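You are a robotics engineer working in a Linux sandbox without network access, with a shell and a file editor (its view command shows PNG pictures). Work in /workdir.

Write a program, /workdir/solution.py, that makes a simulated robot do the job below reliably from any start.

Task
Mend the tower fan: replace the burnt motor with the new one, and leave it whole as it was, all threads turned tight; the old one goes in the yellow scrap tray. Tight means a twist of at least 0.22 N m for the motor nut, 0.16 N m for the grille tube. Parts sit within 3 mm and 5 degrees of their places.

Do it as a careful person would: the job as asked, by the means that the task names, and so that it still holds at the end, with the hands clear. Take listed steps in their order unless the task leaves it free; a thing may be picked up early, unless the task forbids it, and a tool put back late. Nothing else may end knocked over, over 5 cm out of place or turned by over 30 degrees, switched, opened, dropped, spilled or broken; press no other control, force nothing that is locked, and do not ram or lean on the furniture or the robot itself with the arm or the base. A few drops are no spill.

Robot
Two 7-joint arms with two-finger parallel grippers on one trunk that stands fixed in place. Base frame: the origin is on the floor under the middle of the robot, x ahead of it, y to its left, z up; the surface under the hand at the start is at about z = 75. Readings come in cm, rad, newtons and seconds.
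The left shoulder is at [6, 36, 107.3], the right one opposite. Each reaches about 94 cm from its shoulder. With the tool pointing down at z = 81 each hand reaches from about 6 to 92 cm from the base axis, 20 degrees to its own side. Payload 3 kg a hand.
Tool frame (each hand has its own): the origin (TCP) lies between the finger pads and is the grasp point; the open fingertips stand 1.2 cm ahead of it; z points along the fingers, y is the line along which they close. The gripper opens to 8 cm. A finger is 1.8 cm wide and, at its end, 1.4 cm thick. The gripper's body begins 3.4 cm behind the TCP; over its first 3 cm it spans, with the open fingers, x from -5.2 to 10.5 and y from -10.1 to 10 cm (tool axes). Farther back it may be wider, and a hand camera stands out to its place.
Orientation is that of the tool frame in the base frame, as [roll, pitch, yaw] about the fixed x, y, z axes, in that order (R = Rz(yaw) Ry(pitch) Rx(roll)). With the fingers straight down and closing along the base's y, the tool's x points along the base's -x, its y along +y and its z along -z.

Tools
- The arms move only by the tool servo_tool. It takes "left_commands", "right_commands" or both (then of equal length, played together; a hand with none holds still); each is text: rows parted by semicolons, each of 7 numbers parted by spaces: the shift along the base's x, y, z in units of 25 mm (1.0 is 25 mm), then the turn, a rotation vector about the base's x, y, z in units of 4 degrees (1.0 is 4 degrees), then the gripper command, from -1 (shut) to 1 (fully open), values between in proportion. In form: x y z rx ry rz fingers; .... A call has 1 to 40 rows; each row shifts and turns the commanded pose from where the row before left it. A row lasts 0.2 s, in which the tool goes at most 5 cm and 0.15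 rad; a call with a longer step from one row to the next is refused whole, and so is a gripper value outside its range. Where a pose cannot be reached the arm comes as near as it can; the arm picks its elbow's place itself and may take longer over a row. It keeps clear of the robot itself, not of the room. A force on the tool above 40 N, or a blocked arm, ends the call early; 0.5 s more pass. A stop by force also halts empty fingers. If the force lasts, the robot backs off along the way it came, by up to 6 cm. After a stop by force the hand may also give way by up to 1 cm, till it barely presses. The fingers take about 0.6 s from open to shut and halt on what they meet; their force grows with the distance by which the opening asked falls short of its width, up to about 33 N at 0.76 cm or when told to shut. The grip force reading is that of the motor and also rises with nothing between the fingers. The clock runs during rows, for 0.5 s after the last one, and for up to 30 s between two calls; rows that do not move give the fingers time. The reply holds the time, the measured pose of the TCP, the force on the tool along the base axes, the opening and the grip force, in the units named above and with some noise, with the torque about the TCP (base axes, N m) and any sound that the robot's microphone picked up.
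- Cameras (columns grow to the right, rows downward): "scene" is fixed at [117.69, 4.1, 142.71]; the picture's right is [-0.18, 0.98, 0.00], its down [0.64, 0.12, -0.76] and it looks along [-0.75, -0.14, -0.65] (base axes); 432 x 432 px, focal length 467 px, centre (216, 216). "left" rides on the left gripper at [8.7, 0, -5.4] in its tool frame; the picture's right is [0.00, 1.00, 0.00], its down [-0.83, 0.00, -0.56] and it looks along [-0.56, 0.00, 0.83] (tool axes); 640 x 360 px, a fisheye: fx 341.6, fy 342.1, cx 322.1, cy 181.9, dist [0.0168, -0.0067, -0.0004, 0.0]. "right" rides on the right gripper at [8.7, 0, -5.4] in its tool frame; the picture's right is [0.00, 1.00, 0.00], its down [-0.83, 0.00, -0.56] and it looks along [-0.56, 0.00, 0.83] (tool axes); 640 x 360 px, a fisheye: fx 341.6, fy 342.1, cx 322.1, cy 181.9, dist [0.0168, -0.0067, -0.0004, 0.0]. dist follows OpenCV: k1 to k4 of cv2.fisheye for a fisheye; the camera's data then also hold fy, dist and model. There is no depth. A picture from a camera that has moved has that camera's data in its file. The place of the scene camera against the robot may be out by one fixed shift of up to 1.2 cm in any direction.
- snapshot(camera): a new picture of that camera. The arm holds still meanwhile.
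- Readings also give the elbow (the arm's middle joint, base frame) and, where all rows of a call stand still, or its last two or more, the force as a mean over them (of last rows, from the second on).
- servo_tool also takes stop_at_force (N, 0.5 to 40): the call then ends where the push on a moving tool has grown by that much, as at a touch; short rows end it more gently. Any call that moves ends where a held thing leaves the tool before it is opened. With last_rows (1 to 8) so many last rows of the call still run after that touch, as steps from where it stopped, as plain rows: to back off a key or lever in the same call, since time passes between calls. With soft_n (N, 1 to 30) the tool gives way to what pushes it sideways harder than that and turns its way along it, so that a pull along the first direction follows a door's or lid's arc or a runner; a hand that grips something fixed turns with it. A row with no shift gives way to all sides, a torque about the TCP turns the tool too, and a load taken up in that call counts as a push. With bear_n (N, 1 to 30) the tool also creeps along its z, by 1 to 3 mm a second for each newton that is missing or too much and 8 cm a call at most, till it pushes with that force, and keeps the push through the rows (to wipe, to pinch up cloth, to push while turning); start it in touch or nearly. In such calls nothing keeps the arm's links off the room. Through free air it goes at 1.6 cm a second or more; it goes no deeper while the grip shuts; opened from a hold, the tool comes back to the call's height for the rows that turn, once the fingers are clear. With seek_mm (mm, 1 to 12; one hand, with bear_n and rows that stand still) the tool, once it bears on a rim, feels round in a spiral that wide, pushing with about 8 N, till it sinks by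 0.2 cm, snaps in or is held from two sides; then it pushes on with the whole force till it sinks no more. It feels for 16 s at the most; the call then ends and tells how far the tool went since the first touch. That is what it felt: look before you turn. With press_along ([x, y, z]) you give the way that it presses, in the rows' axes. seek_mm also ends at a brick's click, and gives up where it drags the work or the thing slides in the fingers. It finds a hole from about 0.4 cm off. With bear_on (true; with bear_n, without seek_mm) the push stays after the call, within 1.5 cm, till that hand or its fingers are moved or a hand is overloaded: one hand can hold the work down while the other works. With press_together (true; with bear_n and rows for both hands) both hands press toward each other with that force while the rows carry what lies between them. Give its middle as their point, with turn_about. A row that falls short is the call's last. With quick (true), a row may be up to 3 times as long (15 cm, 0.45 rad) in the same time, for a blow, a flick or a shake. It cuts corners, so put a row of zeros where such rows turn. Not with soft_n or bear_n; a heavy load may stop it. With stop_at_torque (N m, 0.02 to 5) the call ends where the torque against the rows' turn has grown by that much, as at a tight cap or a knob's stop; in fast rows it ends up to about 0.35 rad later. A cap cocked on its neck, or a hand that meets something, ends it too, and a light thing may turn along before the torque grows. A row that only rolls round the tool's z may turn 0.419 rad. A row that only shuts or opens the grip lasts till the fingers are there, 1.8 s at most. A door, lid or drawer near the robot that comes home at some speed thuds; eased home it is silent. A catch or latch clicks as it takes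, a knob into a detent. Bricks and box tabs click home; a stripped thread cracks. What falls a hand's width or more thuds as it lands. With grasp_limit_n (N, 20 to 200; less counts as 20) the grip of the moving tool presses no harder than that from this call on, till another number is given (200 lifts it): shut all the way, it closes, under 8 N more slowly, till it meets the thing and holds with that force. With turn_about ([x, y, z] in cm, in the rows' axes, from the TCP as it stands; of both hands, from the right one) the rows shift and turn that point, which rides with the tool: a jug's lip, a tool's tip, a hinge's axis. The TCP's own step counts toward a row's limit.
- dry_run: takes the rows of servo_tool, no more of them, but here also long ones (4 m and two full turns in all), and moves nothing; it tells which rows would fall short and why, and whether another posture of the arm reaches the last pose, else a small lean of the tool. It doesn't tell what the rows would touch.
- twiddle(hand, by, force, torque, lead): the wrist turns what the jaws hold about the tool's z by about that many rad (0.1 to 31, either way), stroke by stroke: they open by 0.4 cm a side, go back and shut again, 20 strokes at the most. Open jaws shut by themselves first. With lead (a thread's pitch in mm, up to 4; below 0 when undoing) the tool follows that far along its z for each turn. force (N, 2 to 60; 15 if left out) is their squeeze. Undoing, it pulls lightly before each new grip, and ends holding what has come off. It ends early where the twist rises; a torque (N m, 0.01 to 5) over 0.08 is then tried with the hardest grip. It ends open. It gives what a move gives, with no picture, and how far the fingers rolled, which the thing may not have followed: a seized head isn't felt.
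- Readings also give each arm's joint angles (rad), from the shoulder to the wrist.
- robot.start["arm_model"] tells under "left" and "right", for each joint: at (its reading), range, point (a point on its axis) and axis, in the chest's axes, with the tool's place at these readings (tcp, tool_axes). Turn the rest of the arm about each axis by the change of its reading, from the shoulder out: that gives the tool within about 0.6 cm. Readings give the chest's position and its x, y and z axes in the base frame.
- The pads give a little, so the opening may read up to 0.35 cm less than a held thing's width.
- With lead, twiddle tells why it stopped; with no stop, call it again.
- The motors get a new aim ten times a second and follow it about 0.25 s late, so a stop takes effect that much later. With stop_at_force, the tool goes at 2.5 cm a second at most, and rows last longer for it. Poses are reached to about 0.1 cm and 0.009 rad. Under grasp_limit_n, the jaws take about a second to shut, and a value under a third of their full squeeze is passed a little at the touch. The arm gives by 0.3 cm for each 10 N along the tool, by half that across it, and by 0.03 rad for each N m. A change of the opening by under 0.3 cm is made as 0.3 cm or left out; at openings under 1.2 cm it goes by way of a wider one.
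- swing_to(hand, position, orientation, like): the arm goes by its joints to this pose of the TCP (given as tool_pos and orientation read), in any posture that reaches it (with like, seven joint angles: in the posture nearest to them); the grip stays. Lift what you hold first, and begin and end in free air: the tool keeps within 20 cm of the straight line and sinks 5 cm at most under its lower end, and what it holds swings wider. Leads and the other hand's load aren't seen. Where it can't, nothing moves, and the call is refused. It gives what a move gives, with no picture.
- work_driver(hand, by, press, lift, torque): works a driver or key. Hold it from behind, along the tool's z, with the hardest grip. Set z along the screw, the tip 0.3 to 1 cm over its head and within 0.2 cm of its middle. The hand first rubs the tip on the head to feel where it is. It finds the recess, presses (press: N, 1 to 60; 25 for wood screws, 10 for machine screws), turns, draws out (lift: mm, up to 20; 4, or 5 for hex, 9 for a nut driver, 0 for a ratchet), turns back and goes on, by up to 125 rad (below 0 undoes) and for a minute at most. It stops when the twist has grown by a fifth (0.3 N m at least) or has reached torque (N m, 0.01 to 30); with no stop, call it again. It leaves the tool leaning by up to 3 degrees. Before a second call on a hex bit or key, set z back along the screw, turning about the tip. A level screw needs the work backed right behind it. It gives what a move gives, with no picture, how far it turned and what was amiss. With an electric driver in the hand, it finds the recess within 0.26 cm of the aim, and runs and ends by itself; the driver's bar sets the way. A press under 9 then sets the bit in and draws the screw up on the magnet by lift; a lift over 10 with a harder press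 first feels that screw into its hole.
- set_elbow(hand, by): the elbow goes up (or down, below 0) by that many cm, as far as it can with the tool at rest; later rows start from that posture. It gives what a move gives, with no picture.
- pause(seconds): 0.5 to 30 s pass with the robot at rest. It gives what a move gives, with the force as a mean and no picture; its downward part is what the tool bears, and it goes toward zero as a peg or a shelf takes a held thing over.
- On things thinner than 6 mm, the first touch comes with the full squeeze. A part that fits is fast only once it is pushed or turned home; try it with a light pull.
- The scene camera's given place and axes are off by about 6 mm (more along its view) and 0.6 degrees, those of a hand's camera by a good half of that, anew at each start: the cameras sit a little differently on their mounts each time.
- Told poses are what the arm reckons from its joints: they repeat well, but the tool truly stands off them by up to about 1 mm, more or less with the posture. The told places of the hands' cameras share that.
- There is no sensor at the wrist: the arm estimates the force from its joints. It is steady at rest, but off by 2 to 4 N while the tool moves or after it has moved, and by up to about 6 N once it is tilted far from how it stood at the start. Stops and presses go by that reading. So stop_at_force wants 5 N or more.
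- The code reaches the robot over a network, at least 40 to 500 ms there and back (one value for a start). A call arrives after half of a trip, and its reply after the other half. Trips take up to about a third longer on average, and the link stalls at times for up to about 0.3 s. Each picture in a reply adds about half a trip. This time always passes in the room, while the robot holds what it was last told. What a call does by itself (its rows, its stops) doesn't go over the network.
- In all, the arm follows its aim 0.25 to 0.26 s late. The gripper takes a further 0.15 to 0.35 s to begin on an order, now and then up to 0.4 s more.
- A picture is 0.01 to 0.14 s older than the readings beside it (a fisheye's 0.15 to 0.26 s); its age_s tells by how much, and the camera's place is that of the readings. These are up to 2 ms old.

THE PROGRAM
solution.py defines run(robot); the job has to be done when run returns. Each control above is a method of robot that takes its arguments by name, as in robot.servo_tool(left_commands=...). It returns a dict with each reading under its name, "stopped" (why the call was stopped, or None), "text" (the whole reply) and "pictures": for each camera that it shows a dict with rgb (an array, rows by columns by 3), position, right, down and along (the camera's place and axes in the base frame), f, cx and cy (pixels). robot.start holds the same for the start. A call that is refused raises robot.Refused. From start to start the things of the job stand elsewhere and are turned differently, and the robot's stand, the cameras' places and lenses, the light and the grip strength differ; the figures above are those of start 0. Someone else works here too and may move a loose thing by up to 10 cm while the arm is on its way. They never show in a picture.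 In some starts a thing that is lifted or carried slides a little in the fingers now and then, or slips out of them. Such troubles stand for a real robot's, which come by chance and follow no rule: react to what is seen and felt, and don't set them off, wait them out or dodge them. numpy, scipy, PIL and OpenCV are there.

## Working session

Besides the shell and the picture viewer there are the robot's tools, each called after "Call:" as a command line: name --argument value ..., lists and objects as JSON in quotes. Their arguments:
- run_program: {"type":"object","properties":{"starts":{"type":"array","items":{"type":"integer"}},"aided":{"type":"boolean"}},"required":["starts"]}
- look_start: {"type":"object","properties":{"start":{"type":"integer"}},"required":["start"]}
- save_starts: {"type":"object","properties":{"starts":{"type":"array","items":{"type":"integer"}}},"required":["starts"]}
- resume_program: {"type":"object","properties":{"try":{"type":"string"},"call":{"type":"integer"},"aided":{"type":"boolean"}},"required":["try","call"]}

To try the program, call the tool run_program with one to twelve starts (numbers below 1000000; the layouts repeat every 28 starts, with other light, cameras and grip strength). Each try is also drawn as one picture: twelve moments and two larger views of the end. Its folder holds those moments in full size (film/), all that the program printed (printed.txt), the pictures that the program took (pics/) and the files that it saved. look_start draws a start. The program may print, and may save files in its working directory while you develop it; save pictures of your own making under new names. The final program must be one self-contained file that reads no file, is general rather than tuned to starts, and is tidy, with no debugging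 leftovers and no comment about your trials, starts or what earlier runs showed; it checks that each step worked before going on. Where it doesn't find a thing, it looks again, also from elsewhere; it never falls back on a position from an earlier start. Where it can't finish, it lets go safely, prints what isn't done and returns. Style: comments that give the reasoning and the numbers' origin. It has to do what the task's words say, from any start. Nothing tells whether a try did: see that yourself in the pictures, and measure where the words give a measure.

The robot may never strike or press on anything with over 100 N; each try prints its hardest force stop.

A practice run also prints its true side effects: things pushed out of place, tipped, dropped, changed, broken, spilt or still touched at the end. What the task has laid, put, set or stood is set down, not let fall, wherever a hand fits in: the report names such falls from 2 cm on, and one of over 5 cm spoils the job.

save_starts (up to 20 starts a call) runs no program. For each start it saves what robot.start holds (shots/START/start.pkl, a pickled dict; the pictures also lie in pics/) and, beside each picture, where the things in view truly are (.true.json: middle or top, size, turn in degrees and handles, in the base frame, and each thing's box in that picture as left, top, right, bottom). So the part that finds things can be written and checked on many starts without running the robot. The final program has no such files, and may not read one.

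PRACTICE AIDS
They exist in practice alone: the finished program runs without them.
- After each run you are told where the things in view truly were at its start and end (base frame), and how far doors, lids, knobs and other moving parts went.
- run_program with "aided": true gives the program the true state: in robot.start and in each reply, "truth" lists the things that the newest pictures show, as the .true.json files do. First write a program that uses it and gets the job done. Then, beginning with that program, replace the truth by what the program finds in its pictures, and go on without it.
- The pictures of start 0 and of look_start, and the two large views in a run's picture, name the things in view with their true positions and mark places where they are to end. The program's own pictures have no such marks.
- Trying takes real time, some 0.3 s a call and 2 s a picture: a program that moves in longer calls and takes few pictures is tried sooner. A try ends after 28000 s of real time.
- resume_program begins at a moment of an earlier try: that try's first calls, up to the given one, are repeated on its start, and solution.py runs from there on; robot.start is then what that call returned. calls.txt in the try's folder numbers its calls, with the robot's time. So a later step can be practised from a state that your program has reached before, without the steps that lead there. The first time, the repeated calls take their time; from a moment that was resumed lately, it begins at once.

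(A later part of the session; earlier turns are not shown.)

```bash
cd /workdir && sed -n 1,330p src/50_job.py
```

```text
# ---------------------------------------------------------------- looking

IN_FAN = (0.04, 0.04, 0.5, 0, 0, 0)         # slack of a part on the fan's axis
IN_HAND = (0.3, 0.03, 0.6, 0, 6, 0)         # and of one between the pads, in tool axes
CLEAR = 1.6                                 # what is carried keeps this far from other things
LOOKOUT = TABLE + 31                        # the height for looking around: over the leaflet, which is 26.5 high


class Bench:
    """The two arms, of which one at a time is out over the table, and what they have seen."""

    def __init__(self, robot):
        self.robot, self.room = robot, Room()
        self.arms = [Arm(robot, side) for side in ("left", "right")]
        self.arm = None                             # the arm that is out
        self.held = self.hold = None                # the part in its fingers, and its pose in the tool frame

    def nearer_arm(self, point):
        return min(self.arms, key=lambda arm: apart(arm.shoulder, point))

    def use(self, arm):
        """Draw the other arm back toward its shoulder, out of this one's way."""
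        if arm is not self.arm:
            self.arm = next(other for other in self.arms if other is not arm)
            self.withdraw()
            self.arm = arm

    def withdraw(self):
        rest = self.arm.shoulder * [1, 0.83, 1] + [36, 0, 7]
        self.travel(Tool(rest, self.arm.heading(rest)))

    def held_pose(self, tool):
        return Pose(tool.pos + tool.rot @ self.hold.foot, tool.rot @ self.hold.axis)

    def way_is_clear(self, start, end):
        """Whether the hand and what it holds pass all things, and the leaflet, on the straight way."""
        count = int(max(apart(start.pos, end.pos) / 1.5, abs(start.yaw - end.yaw) / 8, abs(start.lean - end.lean) / 8))
        inside = []
        for share in np.linspace(0, 1, count + 2):
            tool = start.toward(end, share)
            centres, radii = arm_balls(self.arm, tool, self.arm.opening)
            if self.held:
                rings = [ring_points(r * self.held.radius, z * self.held.height, circle(14))
                         for r, z in [(0, 0), (0.5, 0), (1, 0), (1, 0.33), (1, 0.67), (1, 1)]]
                centres = np.vstack([centres, self.held_pose(tool).place(np.vstack(rings))])
                radii = np.append(radii, np.zeros(len(centres) - len(radii)))
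            if min(self.room.gaps(centres, radii).min(), centres[:, 2].min() - TABLE) < CLEAR - 0.2:
                return False
            inside.append(self.room.elbow_room(centres[radii == 0]))
        return min(inside) > min(inside[0], inside[-1], 0) - 1.5

    def cruise_height(self, goal):
        """The lowest height at which the way to the goal is clear."""
        here, goal = self.arm.tool, self.arm.unwound(goal)
        height = max(here.pos[2], goal.pos[2])
        while height < LOOKOUT and not self.way_is_clear(here.at_height(height), goal.at_height(height)):
            height += 1
        return height

    def travel(self, goal):
        """Up, across and down to the goal."""
        arm, height = self.arm, self.cruise_height(goal)
        corners = [arm.drawn_in(end.at_height(max(min(height, LOOKOUT + 1), end.pos[2]))) for end in (arm.tool, goal)]
        arm.go(*[corner for corner, end in zip(corners, (arm.tool, goal)) if corner.pos[2] > end.pos[2] + 0.2], goal,
               step=2.5 if self.held else 4)

    def hiding(self, *without):
        """The things that may hide a part from the camera."""
        things = self.room.things(*without)
        if self.held and self.held not in without:
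            things[self.held] = self.held_pose(self.arm.tool)
        return things

    def look(self):
        """A new picture; what it shows of the table and of things that were moved is taken in."""
        view, room = self.arm.view(self.robot.snapshot(camera=self.arm.side)), self.room
        if room.tray is None or room.tray.is_gone(view, self.hiding()):
            room.tray = search_tray(view) or room.tray
        for part, pose in list(room.loose.items()):
            if (room.place_of(part) == "table" and pose.tilt < 10 and view.shows(pose.at(part.height / 2))
                    and colour_score(view, room.shape(part), pose.foot[None], UP, self.hiding(part), "table")[0] < 0.2):
                self.pick_out(view, part, pose.foot, 12)
        room.take_in(view)
        return view

    def pick_out(self, view, part, around, radius):
        """Search a picture for a part that stands on the table; tells whether it is there."""
        others = self.hiding(part)
        seen = search_upright(view, self.room.shape(part), np.append(around[:2], TABLE), radius, others)
        if not seen or seen.score < 0.45 or any(apart(seen.pose.foot, pose.foot) < 0.7 * other.radius
                                                for other, pose in others.items() if pose.foot[2] < TABLE + 1):
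            return False
        self.room.put(part, seen.pose)
        return True

    def sight_in_fan(self, view, part):
        """The part on the fan's axis, at its seat or somewhat over it; None if it is not there."""
        room = self.room
        seat = room.loose[BASE].foot + part.seat * UP
        return best_sighting(measure(view, part, Pose(seat + lift * UP), self.hiding(part), IN_FAN, miss=0.25)
                             for lift in (0, 0.5, 1.0, 1.5))

    def sight(self, view, part):
        """Measure the part near where it is thought to be; its pose, or None if it is not there."""
        room = self.room
        if part in room.stack:
            seen = self.sight(view, BASE) and self.sight_in_fan(view, part)
            return seen and seen.pose
        ground = "yellow" if room.place_of(part) == "tray" else "table"
        seen = search_upright(view, room.shape(part), room.loose[part].foot, 1.5, self.hiding(part), ground)
        if seen:
            room.loose[part] = seen.pose
        return seen and seen.pose

    def lookouts(self, around):
        """Pictures of this place from several sides, and then of the table round it."""
        ring = around + ring_points(22, 0, circle(6))
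        for point in [around, *ring[self.room.margin("table", ring) > 5]]:
            for back, roll in [(10, 0), (4, 90), (4, -90)][:3 if point is around else 1]:
                pos = np.append(point[:2], LOOKOUT) - back * self.arm.outward(point)
                self.travel(self.arm.drawn_in(Tool(pos, self.arm.heading(point) + roll)))
                yield self.look()

    def find(self, part, around):
        """Search for a part that is not where it was thought to be."""
        room = self.room
        for view in self.lookouts(around):
            if part is not BASE and BASE in room.loose and not self.sight(view, BASE):
                self.pick_out(view, BASE, room.loose[BASE].foot, 15)
            if room.fits_on_top(part) and self.sight_in_fan(view, part):
                return room.put(part)
            if self.pick_out(view, part, around, 45):
                return None
            seen = room.tray and search_upright(view, part, room.tray.centre + TRAY_FLOOR * UP, 7,
                                                self.hiding(part), "yellow")
            if seen:
                return room.put(part, seen.pose)
        raise Unfinished(f"the {part.name} is nowhere to be seen")

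    def confirm(self, part):
        """Look at the part from here and give its pose; if it is not there, find it and begin again."""
        view, room = self.look(), self.room
        pose = self.sight(view, part)
        if pose is None:
            missing = BASE if part in room.stack and not self.sight(view, BASE) else part
            self.find(missing, room.pose(missing).foot)
            raise Mishap(f"the {missing.name} was not where it was expected")
        return pose

    def find_tray(self, around):
        for view in self.lookouts(around):
            tray = search_tray(view)
            if tray:
                self.room.tray = tray
                return
        raise Unfinished("the scrap tray is nowhere to be seen")

    def calibrate(self, part):
        """Find how the camera sits on the hand, from pictures of one part taken from four sides."""
        arm, room = self.arm, self.room
        shape, views, feet = room.shape(part), [], []
        for roll, height in [(135, 15), (45, 7), (-45, 15), (-135, 7)]:
            foot = room.loose[part].foot
            self.travel(arm.drawn_in(Tool(foot + (shape.height + height) * UP, arm.middle_yaw(foot) + roll)))
            views.append(self.look())
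            if not self.pick_out(views[-1], part, room.loose[part].foot, 4):
                self.find(part, foot)
                raise Mishap(f"the {part.name} was not where it was expected")
            feet.append(room.loose[part].foot)
        # A shifted camera sees the part off its place by that shift, which turns with the hand.
        terms = np.vstack([np.hstack([np.eye(2), -view.tool_rot[:2, :2]]) for view in views])
        x, y, *shift = np.linalg.lstsq(terms, np.ravel([foot[:2] for foot in feet]), rcond=None)[0]
        error, foot, others = np.append(shift, np.zeros(4)), np.array([x, y, TABLE]), room.things(part)

        def scene(change):
            pose, items = Pose(foot + [*change[6:8], 0]), []
            for view in views:
                view.remount(error + change[:6])
                items.append((view, shape, pose, others))
                if part is BASE and TUBE in room.stack:
                    items.append((view, TUBE, Pose(pose.foot + [*change[8:], TUBE.seat]), {**others, BASE: pose}))
            return items

        # The slack is the error that the robot's description gives for a camera's place and axes.
        change = fit_edges(scene, [0.3] * 3 + [0.3] * 3 + [0.5, 0.5, 0.05, 0.05], 9)
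        if min(EdgeMatch(*item, 2).support for item in scene(change) if item[1] is shape) < 0.6:
            raise Mishap(f"the pictures of the {part.name} do not agree")
        arm.mount_error, arm.calibrated = error + change[:6], True
        room.loose[part] = Pose(foot + [*change[6:8], 0])

    def sight_held(self, view):
        """The held part's pose in the tool frame, or None if the picture does not show it."""
        part, tool = self.held, view.tool_pos
        expected = Pose(tool + view.tool_rot @ self.hold.foot, view.tool_rot @ self.hold.axis)

        def fit(slide, tilt):
            guess = Pose(expected.foot - slide * UP, expected.axis).nudged(np.array([0, 0, 0, 0, tilt, 0]), view.tool_rot, tool)
            return measure(view, part, guess, {}, IN_HAND, view.tool_rot, tool, miss=0.3)

        seen = fit(0, 0)
        if seen.score < 0.6:
            slides = np.arange(-0.5, part.height - part.grip + 1.3, 0.5)
            seen = best_sighting([seen] + [fit(slide, tilt) for slide in slides for tilt in (-12, 0, 12)])
        return seen and Pose((seen.pose.foot - tool) @ view.tool_rot, seen.pose.axis @ view.tool_rot)


# ---------------------------------------------------------------- the job

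LEANS = (0, -12, -22, 30, 40)               # a lean lengthens the reach; beyond -22 the camera nears the table
PLAY = 1.8                                  # the fingers open this much wider than the part
ATTEMPTS = 8
# Pressed down with 15 N the base holds about 0.5 N m before it slips on the table.  That is twice
# what the threads need, and less than what harms them.
TIGHT = 0.36


def nominal_hold(part, lean):
    """An upright part's pose in the tool frame.  A leaning hand grips higher, as its corners dip."""
    sin, cos = np.sin(np.radians(lean)), np.cos(np.radians(lean))
    axis = np.array([sin, 0, -cos])
    return Pose(-(part.grip + abs(sin) * (part.radius if part is TUBE else 0.9)) * axis, axis)


class Job(Bench):
    def __init__(self, robot):
        super().__init__(robot)
        self.fitter = None                          # the arm that works on the fan
        self.turns_in = {NUT: NUT.turns, TUBE: TUBE.turns}      # how far each thread is thought to be in
        self.tight = {NUT, TUBE}

    def attempt(self, step, *args):
        """Do a step, and begin it again after a mishap."""
        mishap = None
        for _ in range(ATTEMPTS):
            try:
                if mishap:
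                    self.recover()
                return step(*args)
            except Mishap as error:
                mishap = error
                print("again:", mishap)
        raise Unfinished(str(mishap))

    def survey(self):
        """Find the fan, the new motor and the tray, and calibrate the camera of the arm nearer the fan."""
        room = self.room
        middle = np.append(np.mean([arm.pos[:2] for arm in self.arms], axis=0), TABLE) + [12, 0, 0]
        for view in [arm.view(self.robot.start) for arm in self.arms]:
            room.tray = room.tray or search_tray(view)
            for part in (BASE, NEW_MOTOR):
                if part not in room.loose:
                    self.pick_out(view, part, middle, 50)
            room.take_in(view)
        self.use(self.nearer_arm(room.loose[BASE].foot if BASE in room.loose else middle))
        if BASE not in room.loose:
            self.attempt(self.find, BASE, middle)
        self.attempt(self.calibrate, BASE)
        self.fitter = self.arm
        if NEW_MOTOR not in room.loose:
            self.attempt(self.find, NEW_MOTOR, middle)
        if room.tray is None:
            self.attempt(self.find_tray, middle)

    # ---- choosing poses

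    def best_tool(self, arm, part, hold, *feet):
        """The least cramped yaw for holding the part at all of these feet: its cost and the first pose."""
        best = np.inf, None
        for roll in range(-135, 136, 15):
            tools = [tool_for(hold, foot, arm.middle_yaw(feet[0]) + roll) for foot in feet]
            cost = abs(roll + ROLL_MIDDLE[arm.side]) / 150
            for tool in tools:
                cost += self.room.crowding(arm, tool, part.width + PLAY) + max(1.5 - arm.spare_reach(tool), 0)
            best = min(best, (cost, tools[0]), key=lambda choice: choice[0])
        return best

    def landing(self, arm, part, hold, place):
        """The best pose for putting the part, held so, in the "fan", in the "tray" or on the "table"."""
        room = self.room
        if place == "fan":
            level = arm is self.fitter and abs(hold.axis[0]) < 0.1
            options = [(0, room.loose[BASE].foot + part.seat * UP)] if level else []
        elif place == "tray":
            options = [(0.2 * np.linalg.norm(local), room.tray.place(local))
                       for local in grid(np.linspace(-3.5, 3.5, 5), [-1.5, 0, 1.5], [TRAY_FLOOR])]
        else:
            # The arm that takes it on must reach it with the fingers straight down.
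            taker = self.nearer_arm(room.tray.centre) if part is OLD_MOTOR else self.fitter
            start = self.held_pose(arm.tool).foot if self.held else room.pose(part).foot
            options = [(cost, spot) for cost, spot in room.spots(part, start)
                       if all(40 < apart(spot, a.shoulder) < 75 for a in (arm, taker))][:8]
        choices = [(extra, *self.best_tool(arm, part, hold, foot)) for extra, foot in options]
        return min([(extra + cost, tool) for extra, cost, tool in choices] + [(np.inf, None)], key=lambda c: c[0])

    def plan(self, part, place):
        """Arm, gripping pose and hold for taking the part there, or for taking it to a nearer spot first."""
        foot, choices = self.room.pose(part).foot, []
        for arm in [self.fitter] if part in self.room.stack else self.arms:
            for lean in LEANS:
                hold = nominal_hold(part, lean)
                cost, tool = self.best_tool(arm, part, hold, foot)
                cost += abs(lean) / 12 + 2 * (arm is not self.arm)
                if cost < min([c[0] for c in choices] + [np.inf]):
                    onward = 0 if place == "table" else self.landing(arm, part, hold, place)[0]
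                    detour = 8 if part in self.room.stack else 1000
                    choices += [(cost + onward, arm, tool, hold, place), (cost + detour, arm, tool, hold, "table")]
        if not choices:
            raise Unfinished(f"no hand gets at the {part.name}")
        return min(choices, key=lambda choice: choice[0])[1:]

    def hover(self, part, tool):
        """The pose over the gripping pose from which the fingers clear the part."""
        top = self.room.top() if part in self.room.stack else self.room.pose(part).foot[2] + part.height
        return self.arm.drawn_in(tool.at_height(top + 1.5 + CLEAR))

    # ---- gripping and letting go

    def straddle(self, part, tool, hold):
        """Go over the part, measure it and put the open fingers round it; gives its pose."""
        arm = self.arm
        arm.set_opening(part.width + PLAY)
        self.travel(self.hover(part, tool))
        pose = self.confirm(part)
        planned, tool = tool, tool_for(hold, pose.foot, tool.yaw)
        if apart(planned.pos, tool.pos) > 1:
            raise Mishap(f"the {part.name} has been moved")
        arm.go(self.hover(part, tool))
        if arm.shift(tool.pos - arm.pos, stop_at_force=8) and arm.pos[2] > tool.pos[2] + 0.3:
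            raise Mishap(f"the hand met something on its way down to the {part.name}")
        return pose
```

```bash
cd /workdir && sed -n '331,$p' src/50_job.py; cat dev/wrap.py
```

```text
    def close_on(self, part):
        self.arm.set_opening(0)
        if abs(self.arm.opening - part.width) > 0.3:
            raise Mishap(f"the fingers closed to {self.arm.opening:.1f} cm, not on the {part.name}")

    def take(self, part, tool, hold):
        """Grip the part, unscrew it if it is screwed in, and lift it a little."""
        arm, room = self.arm, self.room
        pose = self.straddle(part, tool, hold)
        if self.turns_in.get(part):
            self.unscrew(part)
        else:
            self.close_on(part)
            # The pads centre the part between them; along them it stays where it was seen.
            hold = Pose((pose.foot - arm.pos) @ arm.rot * [1, 0, 1], pose.axis @ arm.rot * [1, 0, 1])
        from_fan = part in room.stack
        room.remove(part)
        self.held, self.hold = part, hold
        if arm.shift(CLEAR * UP, 0.3, stop_at_force=15):
            raise Mishap(f"the {part.name} is stuck")
        view = self.look()
        if from_fan and self.base_is_lifted(view):
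            self.turns_in[part] = 0.5 if part.pitch else 0
            raise Mishap(f"the base came up with the {part.name}")
        self.check_hold(view)

    def base_is_lifted(self, view):
        foot, shape = self.room.loose[BASE].foot, self.room.shape(BASE)
        seen = best_sighting(measure(view, shape, Pose(foot + lift * UP), self.hiding(BASE), (0.3, 0.3, 0.3, 0, 0, 0))
                             for lift in (0, CLEAR))
        return seen is not None and seen.pose.foot[2] > TABLE + CLEAR / 2

    def check_hold(self, view):
        """Make sure that the held part has not slid or turned in the fingers."""
        part, was = self.held, self.hold
        now = self.sight_held(view) if abs(self.arm.opening - part.width) < 0.5 else None
        if now is None:
            raise Mishap(f"the {part.name} is not seen in the fingers")
        slide = np.linalg.norm(now.at(part.grip) - was.at(part.grip))
        if slide > 0.3 or np.degrees(np.arccos(min(now.axis @ was.axis, 1))) > 3:
            self.hold = now
            raise Mishap(f"the {part.name} slid in the fingers")

    def carry(self, tool):
        """Take the held part to this pose, with a look at it after a long climb."""
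        arm, height = self.arm, self.cruise_height(tool)
        if height > arm.pos[2] + 3:
            arm.go(arm.drawn_in(arm.tool.at_height(height)), step=1.5)
            self.check_hold(self.look())
        self.travel(tool)

    def let_go(self, pose=None):
        """Open the fingers and rise from the part, which stands at this pose or else is in the fan."""
        part, self.held = self.held, None
        self.room.put(part, pose)
        self.arm.set_opening(part.width + PLAY)
        self.arm.go(self.hover(part, self.arm.tool), step=1.5)

    def set_down(self, place):
        """Stand the held part in the "tray" or on the "table"."""
        arm, room, part = self.arm, self.room, self.held
        tool = self.landing(arm, part, self.hold, place)[1]
        if tool is None:
            raise Mishap(f"there is no room for the {part.name} in the {place}")
        self.carry(tool.raised(CLEAR + (TRAY_HEIGHT - TRAY_FLOOR) * (place == "tray")))
        tray, view = room.tray, self.look()
        self.check_hold(view)
        if place == "tray" and tray.is_gone(view, self.hiding()):
            if room.tray is tray:
                self.find_tray(tray.centre)
            return self.set_down(place)
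        arm.lower_to(tool.pos[2] + 0.7)
        met = arm.lower_to(tool.pos[2] - 0.7, 0.12, 5)
        pose = self.held_pose(arm.tool)
        if met and arm.pos[2] > tool.pos[2] + 0.6:
            room.bar(pose.foot)
            raise Mishap(f"something is under the {part.name}")
        return self.let_go(Pose(np.append(pose.foot[:2], TABLE + TRAY_FLOOR * (place == "tray"))))

    def insert(self):
        """Put the held part in its place on the fan."""
        arm, room, part = self.arm, self.room, self.held
        tool = self.landing(arm, part, self.hold, "fan")[1]
        if tool is None:
            raise Mishap(f"the hand has no room to put the {part.name} in")
        top = room.top()
        self.carry(tool.raised(top + CLEAR - TABLE - part.seat))
        view = self.look()
        self.check_hold(view)
        base = self.sight(view, BASE)
        if base is None or apart(base.foot, self.held_pose(tool).foot) > 1.5:
            raise Mishap("the base is not where it was expected")

        def way_to(height):
            return np.append(base.foot[:2], height) - arm.pos - arm.rot @ self.hold.foot

        seat = TABLE + part.seat
        arm.shift(way_to(top + 0.5), 0.4)
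        arm.shift(way_to(top + 0.2), 0.2)
        if top > seat + 3:
            arm.shift(way_to(seat + 2.5), stop_at_force=6)
        arm.shift(way_to(seat - 0.3), 0.15, stop_at_force=6)
        # A threaded part stops where its thread begins.
        allowed = 0.2 + part.pitch * (part.turns + 0.5)
        for options in ({"bear_n": 7}, {"bear_n": 9, "seek_mm": 3}):
            if -way_to(seat)[2] > allowed:
                arm.play([], 8, **options)
        if -way_to(seat)[2] > allowed:
            arm.shift((top + CLEAR - self.held_pose(arm.tool).foot[2]) * UP)
            raise Mishap(f"the {part.name} does not go in")
        if part.pitch:
            self.turns_in[part] = 0.5
            self.screw_in(part)
        self.let_go()

    def recover(self):
        """After a mishap: put down what is still held, and free the hand."""
        arm, room, part = self.arm, self.room, self.held
        if part is None:
            arm.set_opening(max(arm.asked_opening, arm.opening + PLAY))
            if arm.pos[2] < LOOKOUT - 8:
                arm.go(arm.drawn_in(arm.tool.raised(7)), step=1.5)
            return
        foot = self.held_pose(arm.tool).foot
        over_fan = apart(foot, room.loose[BASE].foot) < 1.5
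        if arm.opening < part.width - 0.6:
            # It has left the fingers.  The next look tells where it really is.
            self.let_go(None if over_fan else Pose(np.append(foot[:2], TABLE)))
            self.find(part, foot)
        elif over_fan and foot[2] < room.top() + 0.5:
            arm.lower_to(arm.pos[2] - (foot[2] - TABLE - part.seat) - 0.3, 0.25, 6)
            self.let_go()
        else:
            self.set_down("table")

    # ---- threads

    def sweep(self, part):
        """The widest range of yaws through which the open hand turns freely about the fan's axis."""
        arm = self.arm
        yaws = arm.middle_yaw(arm.pos) + np.arange(-120, 141, 10)
        balls = (arm_balls(arm, Tool(arm.pos, yaw), part.width + PLAY) for yaw in yaws)
        free = np.array([self.room.gaps(*b, BASE).min() > 0.7 for b in balls] + [False])
        runs = [(start, start + np.argmin(free[start:]) - 1) for start in np.flatnonzero(free)]
        first, last = max(runs + [(0, 0)], key=lambda run: run[1] - run[0])
        if last - first < 6:
            raise Unfinished(f"the hand has no room to turn the {part.name}")
        return yaws[first], yaws[last]

    def regrip(self, part, yaw):
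        """Open, turn the wrist to this yaw and close again, at the height that the part has reached."""
        arm = self.arm
        arm.set_opening(part.width + PLAY)
        lowest = TABLE + part.seat + part.grip
        arm.spin(yaw - arm.tool.yaw, 22)
        rise = np.clip(arm.pos[2] + 0.05, lowest, lowest + part.pitch * part.turns) - arm.pos[2]
        if abs(rise) > 0.1:
            arm.shift(rise * UP)
        self.close_on(part)

    def unscrew(self, part):
        """Turn the part off its thread, with half a turn to spare; it ends in the closed fingers."""
        arm = self.arm
        first, last = self.sweep(part)
        self.tight.discard(part)
        total = 360 * (self.turns_in[part] + 0.5)
        count = int(np.ceil(total / (last - first)))
        for stroke in range(count):
            self.regrip(part, last - total / count)
            if stroke == 0:
                # Press before the first turn, or the base would turn instead.
                arm.play([], 6, bear_n=18)
            if arm.spin(last - arm.tool.yaw, 12, bear_n=18 if stroke == 0 else 8):
                raise Mishap(f"the hand was stopped in unscrewing the {part.name}")
        self.turns_in[part] = 0

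    def twist(self):
        """The torque against a clockwise turn."""
        return self.arm.reading("ft_torque")[2]

    def proves_tight(self):
        """Turn on in small steps; tight is a twist that stays high, since single readings scatter by 0.1 N m."""
        twists = []
        while len(twists) < 6:
            self.arm.spin(-3, 2, 4, bear_n=15)
            twists.append(self.twist())
            if len(twists) >= 3 and np.mean(twists[-3:]) > TIGHT:
                return True
            if len(twists) >= 2 and np.mean(twists[-2:]) < 0.6 * TIGHT:
                break
        return False

    def screw_in(self, part):
        """Turn the gripped part down its thread until it is tight."""
        arm = self.arm
        first, last = self.sweep(part)
        left = 360 * (part.turns + 2.5)
        arm.play([], 4, bear_n=8)
        while left > 0:
            start = arm.tool.yaw
            if start < first + 20:
                self.regrip(part, last)
                arm.play([], 3, bear_n=13)
                start = arm.tool.yaw
            stopped = arm.spin(first - start, 9, 3, bear_n=13, stop_at_torque=0.28)
            if (stopped or self.twist() > 0.8 * TIGHT) and self.proves_tight():
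                self.turns_in[part] = part.turns
                self.tight.add(part)
                return
            left -= max(start - arm.tool.yaw, 10)
        raise Mishap(f"the {part.name} does not get tight")

    # ---- whole steps

    def hop(self, part, place):
        arm, tool, hold, place = self.plan(part, place)
        self.use(arm)
        if not arm.calibrated:
            self.calibrate(part)
            tool = tool_for(hold, self.room.pose(part).foot, tool.yaw)
        self.take(part, tool, hold)
        if place == "fan":
            self.insert()
        else:
            self.set_down(place)

    def bring(self, part, place):
        """Bring the part to the "table", the "tray" or the "fan", and see that it is there."""
        room = self.room
        for _ in range(3):
            if room.place_of(part) != place:
                self.hop(part, place)
        if room.place_of(part) != place:
            raise Mishap(f"the {part.name} did not get to the {place}")
        if apart(self.arm.pos, room.pose(part).foot) > 4:
            self.travel(self.hover(part, self.plan(part, "table")[1]))
        pose = self.confirm(part)
        if place == "fan" and part.pitch and part not in self.tight:
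            _, tool, hold, _ = self.plan(part, "table")
            self.straddle(part, tool, hold)
            self.close_on(part)
            self.held, self.hold = part, hold
            room.remove(part)
            self.screw_in(part)
            self.let_go()
            pose = self.confirm(part)
        if place == "fan" and pose.foot[2] > TABLE + part.seat + 0.25:
            self.hop(part, "table")
            raise Mishap(f"the {part.name} did not sit home")

    def working_spot(self):
        """The nearest place for the fan at which the hand can lift the tube off and turn beside the leaflet."""
        room, arm, foot = self.room, self.fitter, self.room.loose[BASE].foot
        highest = (room.top(TUBE) + CLEAR + TUBE.grip - TABLE) * UP

        def suits(spot, spare, margin):
            return arm.spare_reach(Tool(spot + highest, 0)) > spare and room.margin("air", spot) > margin

        if suits(foot, 0.4, 7.5):
            return None
        for spot in sorted(disc_points(foot, 18, 1), key=lambda spot: apart(spot, foot)):
            way = np.linspace(foot, spot, 8)[1:] + 1.5 * UP
            if (suits(spot, 2, 9) and room.margin("table", spot) > BASE.radius + 2
                    and room.gaps(way, BASE.radius, BASE).min() > 0.7):
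                return spot
        raise Unfinished("the fan cannot be brought within reach")

    def carry_fan(self, spot):
        """Carry the whole fan by its tube to this spot, just over the table and without turning it."""
        arm, room = self.arm, self.room
        feet = [foot + TUBE.seat * UP for foot in (room.loose[BASE].foot, spot)]
        choices = []
        for lean in (0, -12, -22):
            hold = nominal_hold(TUBE, lean)
            cost, tool = self.best_tool(arm, TUBE, hold, *feet)
            choices.append((cost + abs(lean) / 4, tool, hold))
        cost, tool, hold = min(choices, key=lambda choice: choice[0])
        if tool is None:
            raise Unfinished("the fan is out of reach")
        self.straddle(TUBE, tool, hold)
        self.close_on(TUBE)
        tool, way = arm.tool, spot - room.loose[BASE].foot
        arm.shift(0.7 * UP, 0.15)
        arm.shift(way, 0.4, stop_at_force=12)
        arm.lower_to(tool.pos[2] - 0.1, 0.12, 10)
        room.loose[BASE] = Pose(room.loose[BASE].foot + (arm.pos - tool.pos) * [1, 1, 0])
        arm.set_opening(TUBE.width + PLAY)
        arm.go(self.hover(TUBE, arm.tool), step=1.5)
        if apart(self.confirm(TUBE).foot, spot) > 1.2:
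            raise Mishap("the fan did not come along")

    def steps(self):
        """The steps of the job, each with what it does."""
        yield "finding the fan, the new motor and the tray", self.survey
        home, spot = self.room.loose[BASE].foot, self.working_spot()
        if spot is not None:
            yield "bringing the fan within reach", lambda: self.attempt(self.carry_fan, spot)
        moves = ([(part, "table") for part in (TUBE, DRUM, NUT, SLEEVE)] + [(OLD_MOTOR, "tray")]
                 + [(part, "fan") for part in (NEW_MOTOR, SLEEVE, NUT, DRUM, TUBE)])
        for part, place in moves:
            yield f"bringing the {part.name} to the {place}", lambda: self.attempt(self.bring, part, place)
        if spot is not None:
            yield "putting the fan back in its place", lambda: self.attempt(self.carry_fan, home)


def run(robot):
    job, doing = Job(robot), "starting"
    try:
        for doing, step in job.steps():
            print(doing)
            step()
        print("The fan is mended.")
    except (Unfinished, robot.Refused) as error:
        print(f"Not done: {doing}, and all that follows it ({error}).")
    try:
        if job.held or job.arm.asked_opening == 0:
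            job.attempt(job.recover)
        job.attempt(job.withdraw)
    except (Unfinished, robot.Refused) as error:
        print(f"The hand could not be drawn back ({error}).")


# ================= development logging (not part of the final program)
import pickle as _pk, time as _tm, traceback as _tb
np.set_printoptions(precision=2, suppress=True, linewidth=220)
_N={'tower fan base':(BASE,2),'new motor':(NEW_MOTOR,2.4),'burnt motor':(OLD_MOTOR,2.4),'motor sleeve':(SLEEVE,.78),'motor nut':(NUT,1.6),'blower drum':(DRUM,5.15),'grille tube':(TUBE,6.6)}
class _Spy:
    def __init__(s,r): s.r=r; s.start=r.start; s.Refused=r.Refused; s.truth={}; s.n=0; s.pics=0; s.note(r.start)
    def note(s,r):
        s.now={t['name']:t for t in r.get('truth') or []}; s.truth.update(s.now)
    def servo_tool(s,**k):
        r=s.r.servo_tool(**k); s.n+=1; h='left' if 'left_commands' in k else 'right'
        rows=np.array([[float(v) for v in x.split()] for x in k[h+'_commands'].split(';')])
        R=Rotation.from_euler('xyz',r[h+'_orientation']).as_matrix()
        tail=[l[:110] for l in r['text'].split('\n') if not l.startswith(('left_','right_','chest','time','stops so')) and 'joints allow' not in l]
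        print('   #%d %.0fs %s n%d d%s t%.0f -> %s y%.1f l%.1f F%s T%s w%.2f'%(s.n,r['time'],h[0],len(rows),rows[:,:3].sum(0)*2.5,rows[:,5].sum()*4,np.array(r[h+'_tool_pos']),np.degrees(np.arctan2(-R[0,1],R[1,1])),np.degrees(np.arcsin(R[2,0])),np.array(r[h+'_ft_force']),np.array(r[h+'_ft_torque']),r[h+'_grip_width']),*['%s=%s'%(a,b) for a,b in k.items() if 'comm' not in a],'|'.join(tail))
        return r
    def snapshot(s,**k):
        r=s.r.snapshot(**k); s.n+=1; s.pics+=1; s.note(r); s.last=r; return r
    def __getattr__(s,n): return getattr(s.r,n)
def _err(spy,part,pose):
    for n,t in spy.now.items():
        if n in _N and _N[n][0].name==part.name: return 'err%s tilt%s yaw%s'%(pose.at(_N[n][1])-t['centre'],t.get('tilt'),t['yaw'])
    return ''
_look=Bench.look
def _l(self):
    before={p:q.foot for p,q in self.room.loose.items()}; tray=self.room.tray
    v=_look(self); spy=self.robot
    d=dict(pic={**v.pic,'rgb':cv2.imencode('.png',v.pic['rgb'])[1]},opening=self.arm.opening,white=self.arm.white,err=self.arm.mount_error,truth=list(spy.now.values()),held=self.held and (self.held.name,self.hold.foot,self.hold.axis),stack=[p.name for p in self.room.stack],loose={p.name:(q.foot,q.axis) for p,q in self.room.loose.items()})
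    _pk.dump(d,open('v%03d.pkl'%spy.n,'wb')); print('   #%d look'%spy.n,*['NOTICED %s %s->%s'%(p.name,before[p],q.foot) for p,q in self.room.loose.items() if p in before and apart(before[p],q.foot)>1.5],'TRAY %s'%self.room.tray.centre if self.room.tray is not tray else ''); return v
Bench.look=_l
_bs=best_sighting; _lastS=[None]
def best_sighting(ss):
    ss=[s for s in ss if s]; _lastS[0]=max(ss,key=lambda s:s.score,default=None); return _bs(ss)
_ms=measure; _lastM=[None]
def measure(*a,**k): _lastM[0]=_ms(*a,**k); return _lastM[0]
def _q(s): return 'e%.2f c%.2f'%(s.edges,s.colours) if s else 'nothing'
_sight=Bench.sight
def _s(self,view,part):
    p=_sight(self,view,part); print('      sight',part.name,p and p.foot,_q(_lastS[0]),_err(self.robot,part,p) if p else 'FAILED'); return p
Bench.sight=_s
_sh=Bench.sight_held
def _h(self,view):
    _lastS[0]=None; p=_sh(self,view); w=lambda h:Pose(view.tool_pos+view.tool_rot@h.foot,view.tool_rot@h.axis); g=self.held.grip
    print('      held',self.held.name,'change %s %.1fdeg'%(p.at(g)-self.hold.at(g),np.degrees(p.axis[0]-self.hold.axis[0])) if p else 'FAILED',_q(_lastS[0] or _lastM[0]),'fit',_err(self.robot,self.held,w(p)) if p else '','nominal',_err(self.robot,self.held,w(self.hold))); return p
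Bench.sight_held=_h
_cal=Bench.calibrate
def _c(self,part):
    _cal(self,part); print('      calibrated',self.arm.side,self.arm.mount_error,_err(self.robot,part,self.room.loose[part]))
Bench.calibrate=_c
_run=run
def run(robot):
    t0=_tm.time(); spy=_Spy(robot)
    try: _run(spy)
    except Exception: print(_tb.format_exc())
    print('REAL %.0f s, cpu %.0f s, calls %d, pics %d'%(_tm.time()-t0,_tm.process_time(),spy.n,spy.pics))
```

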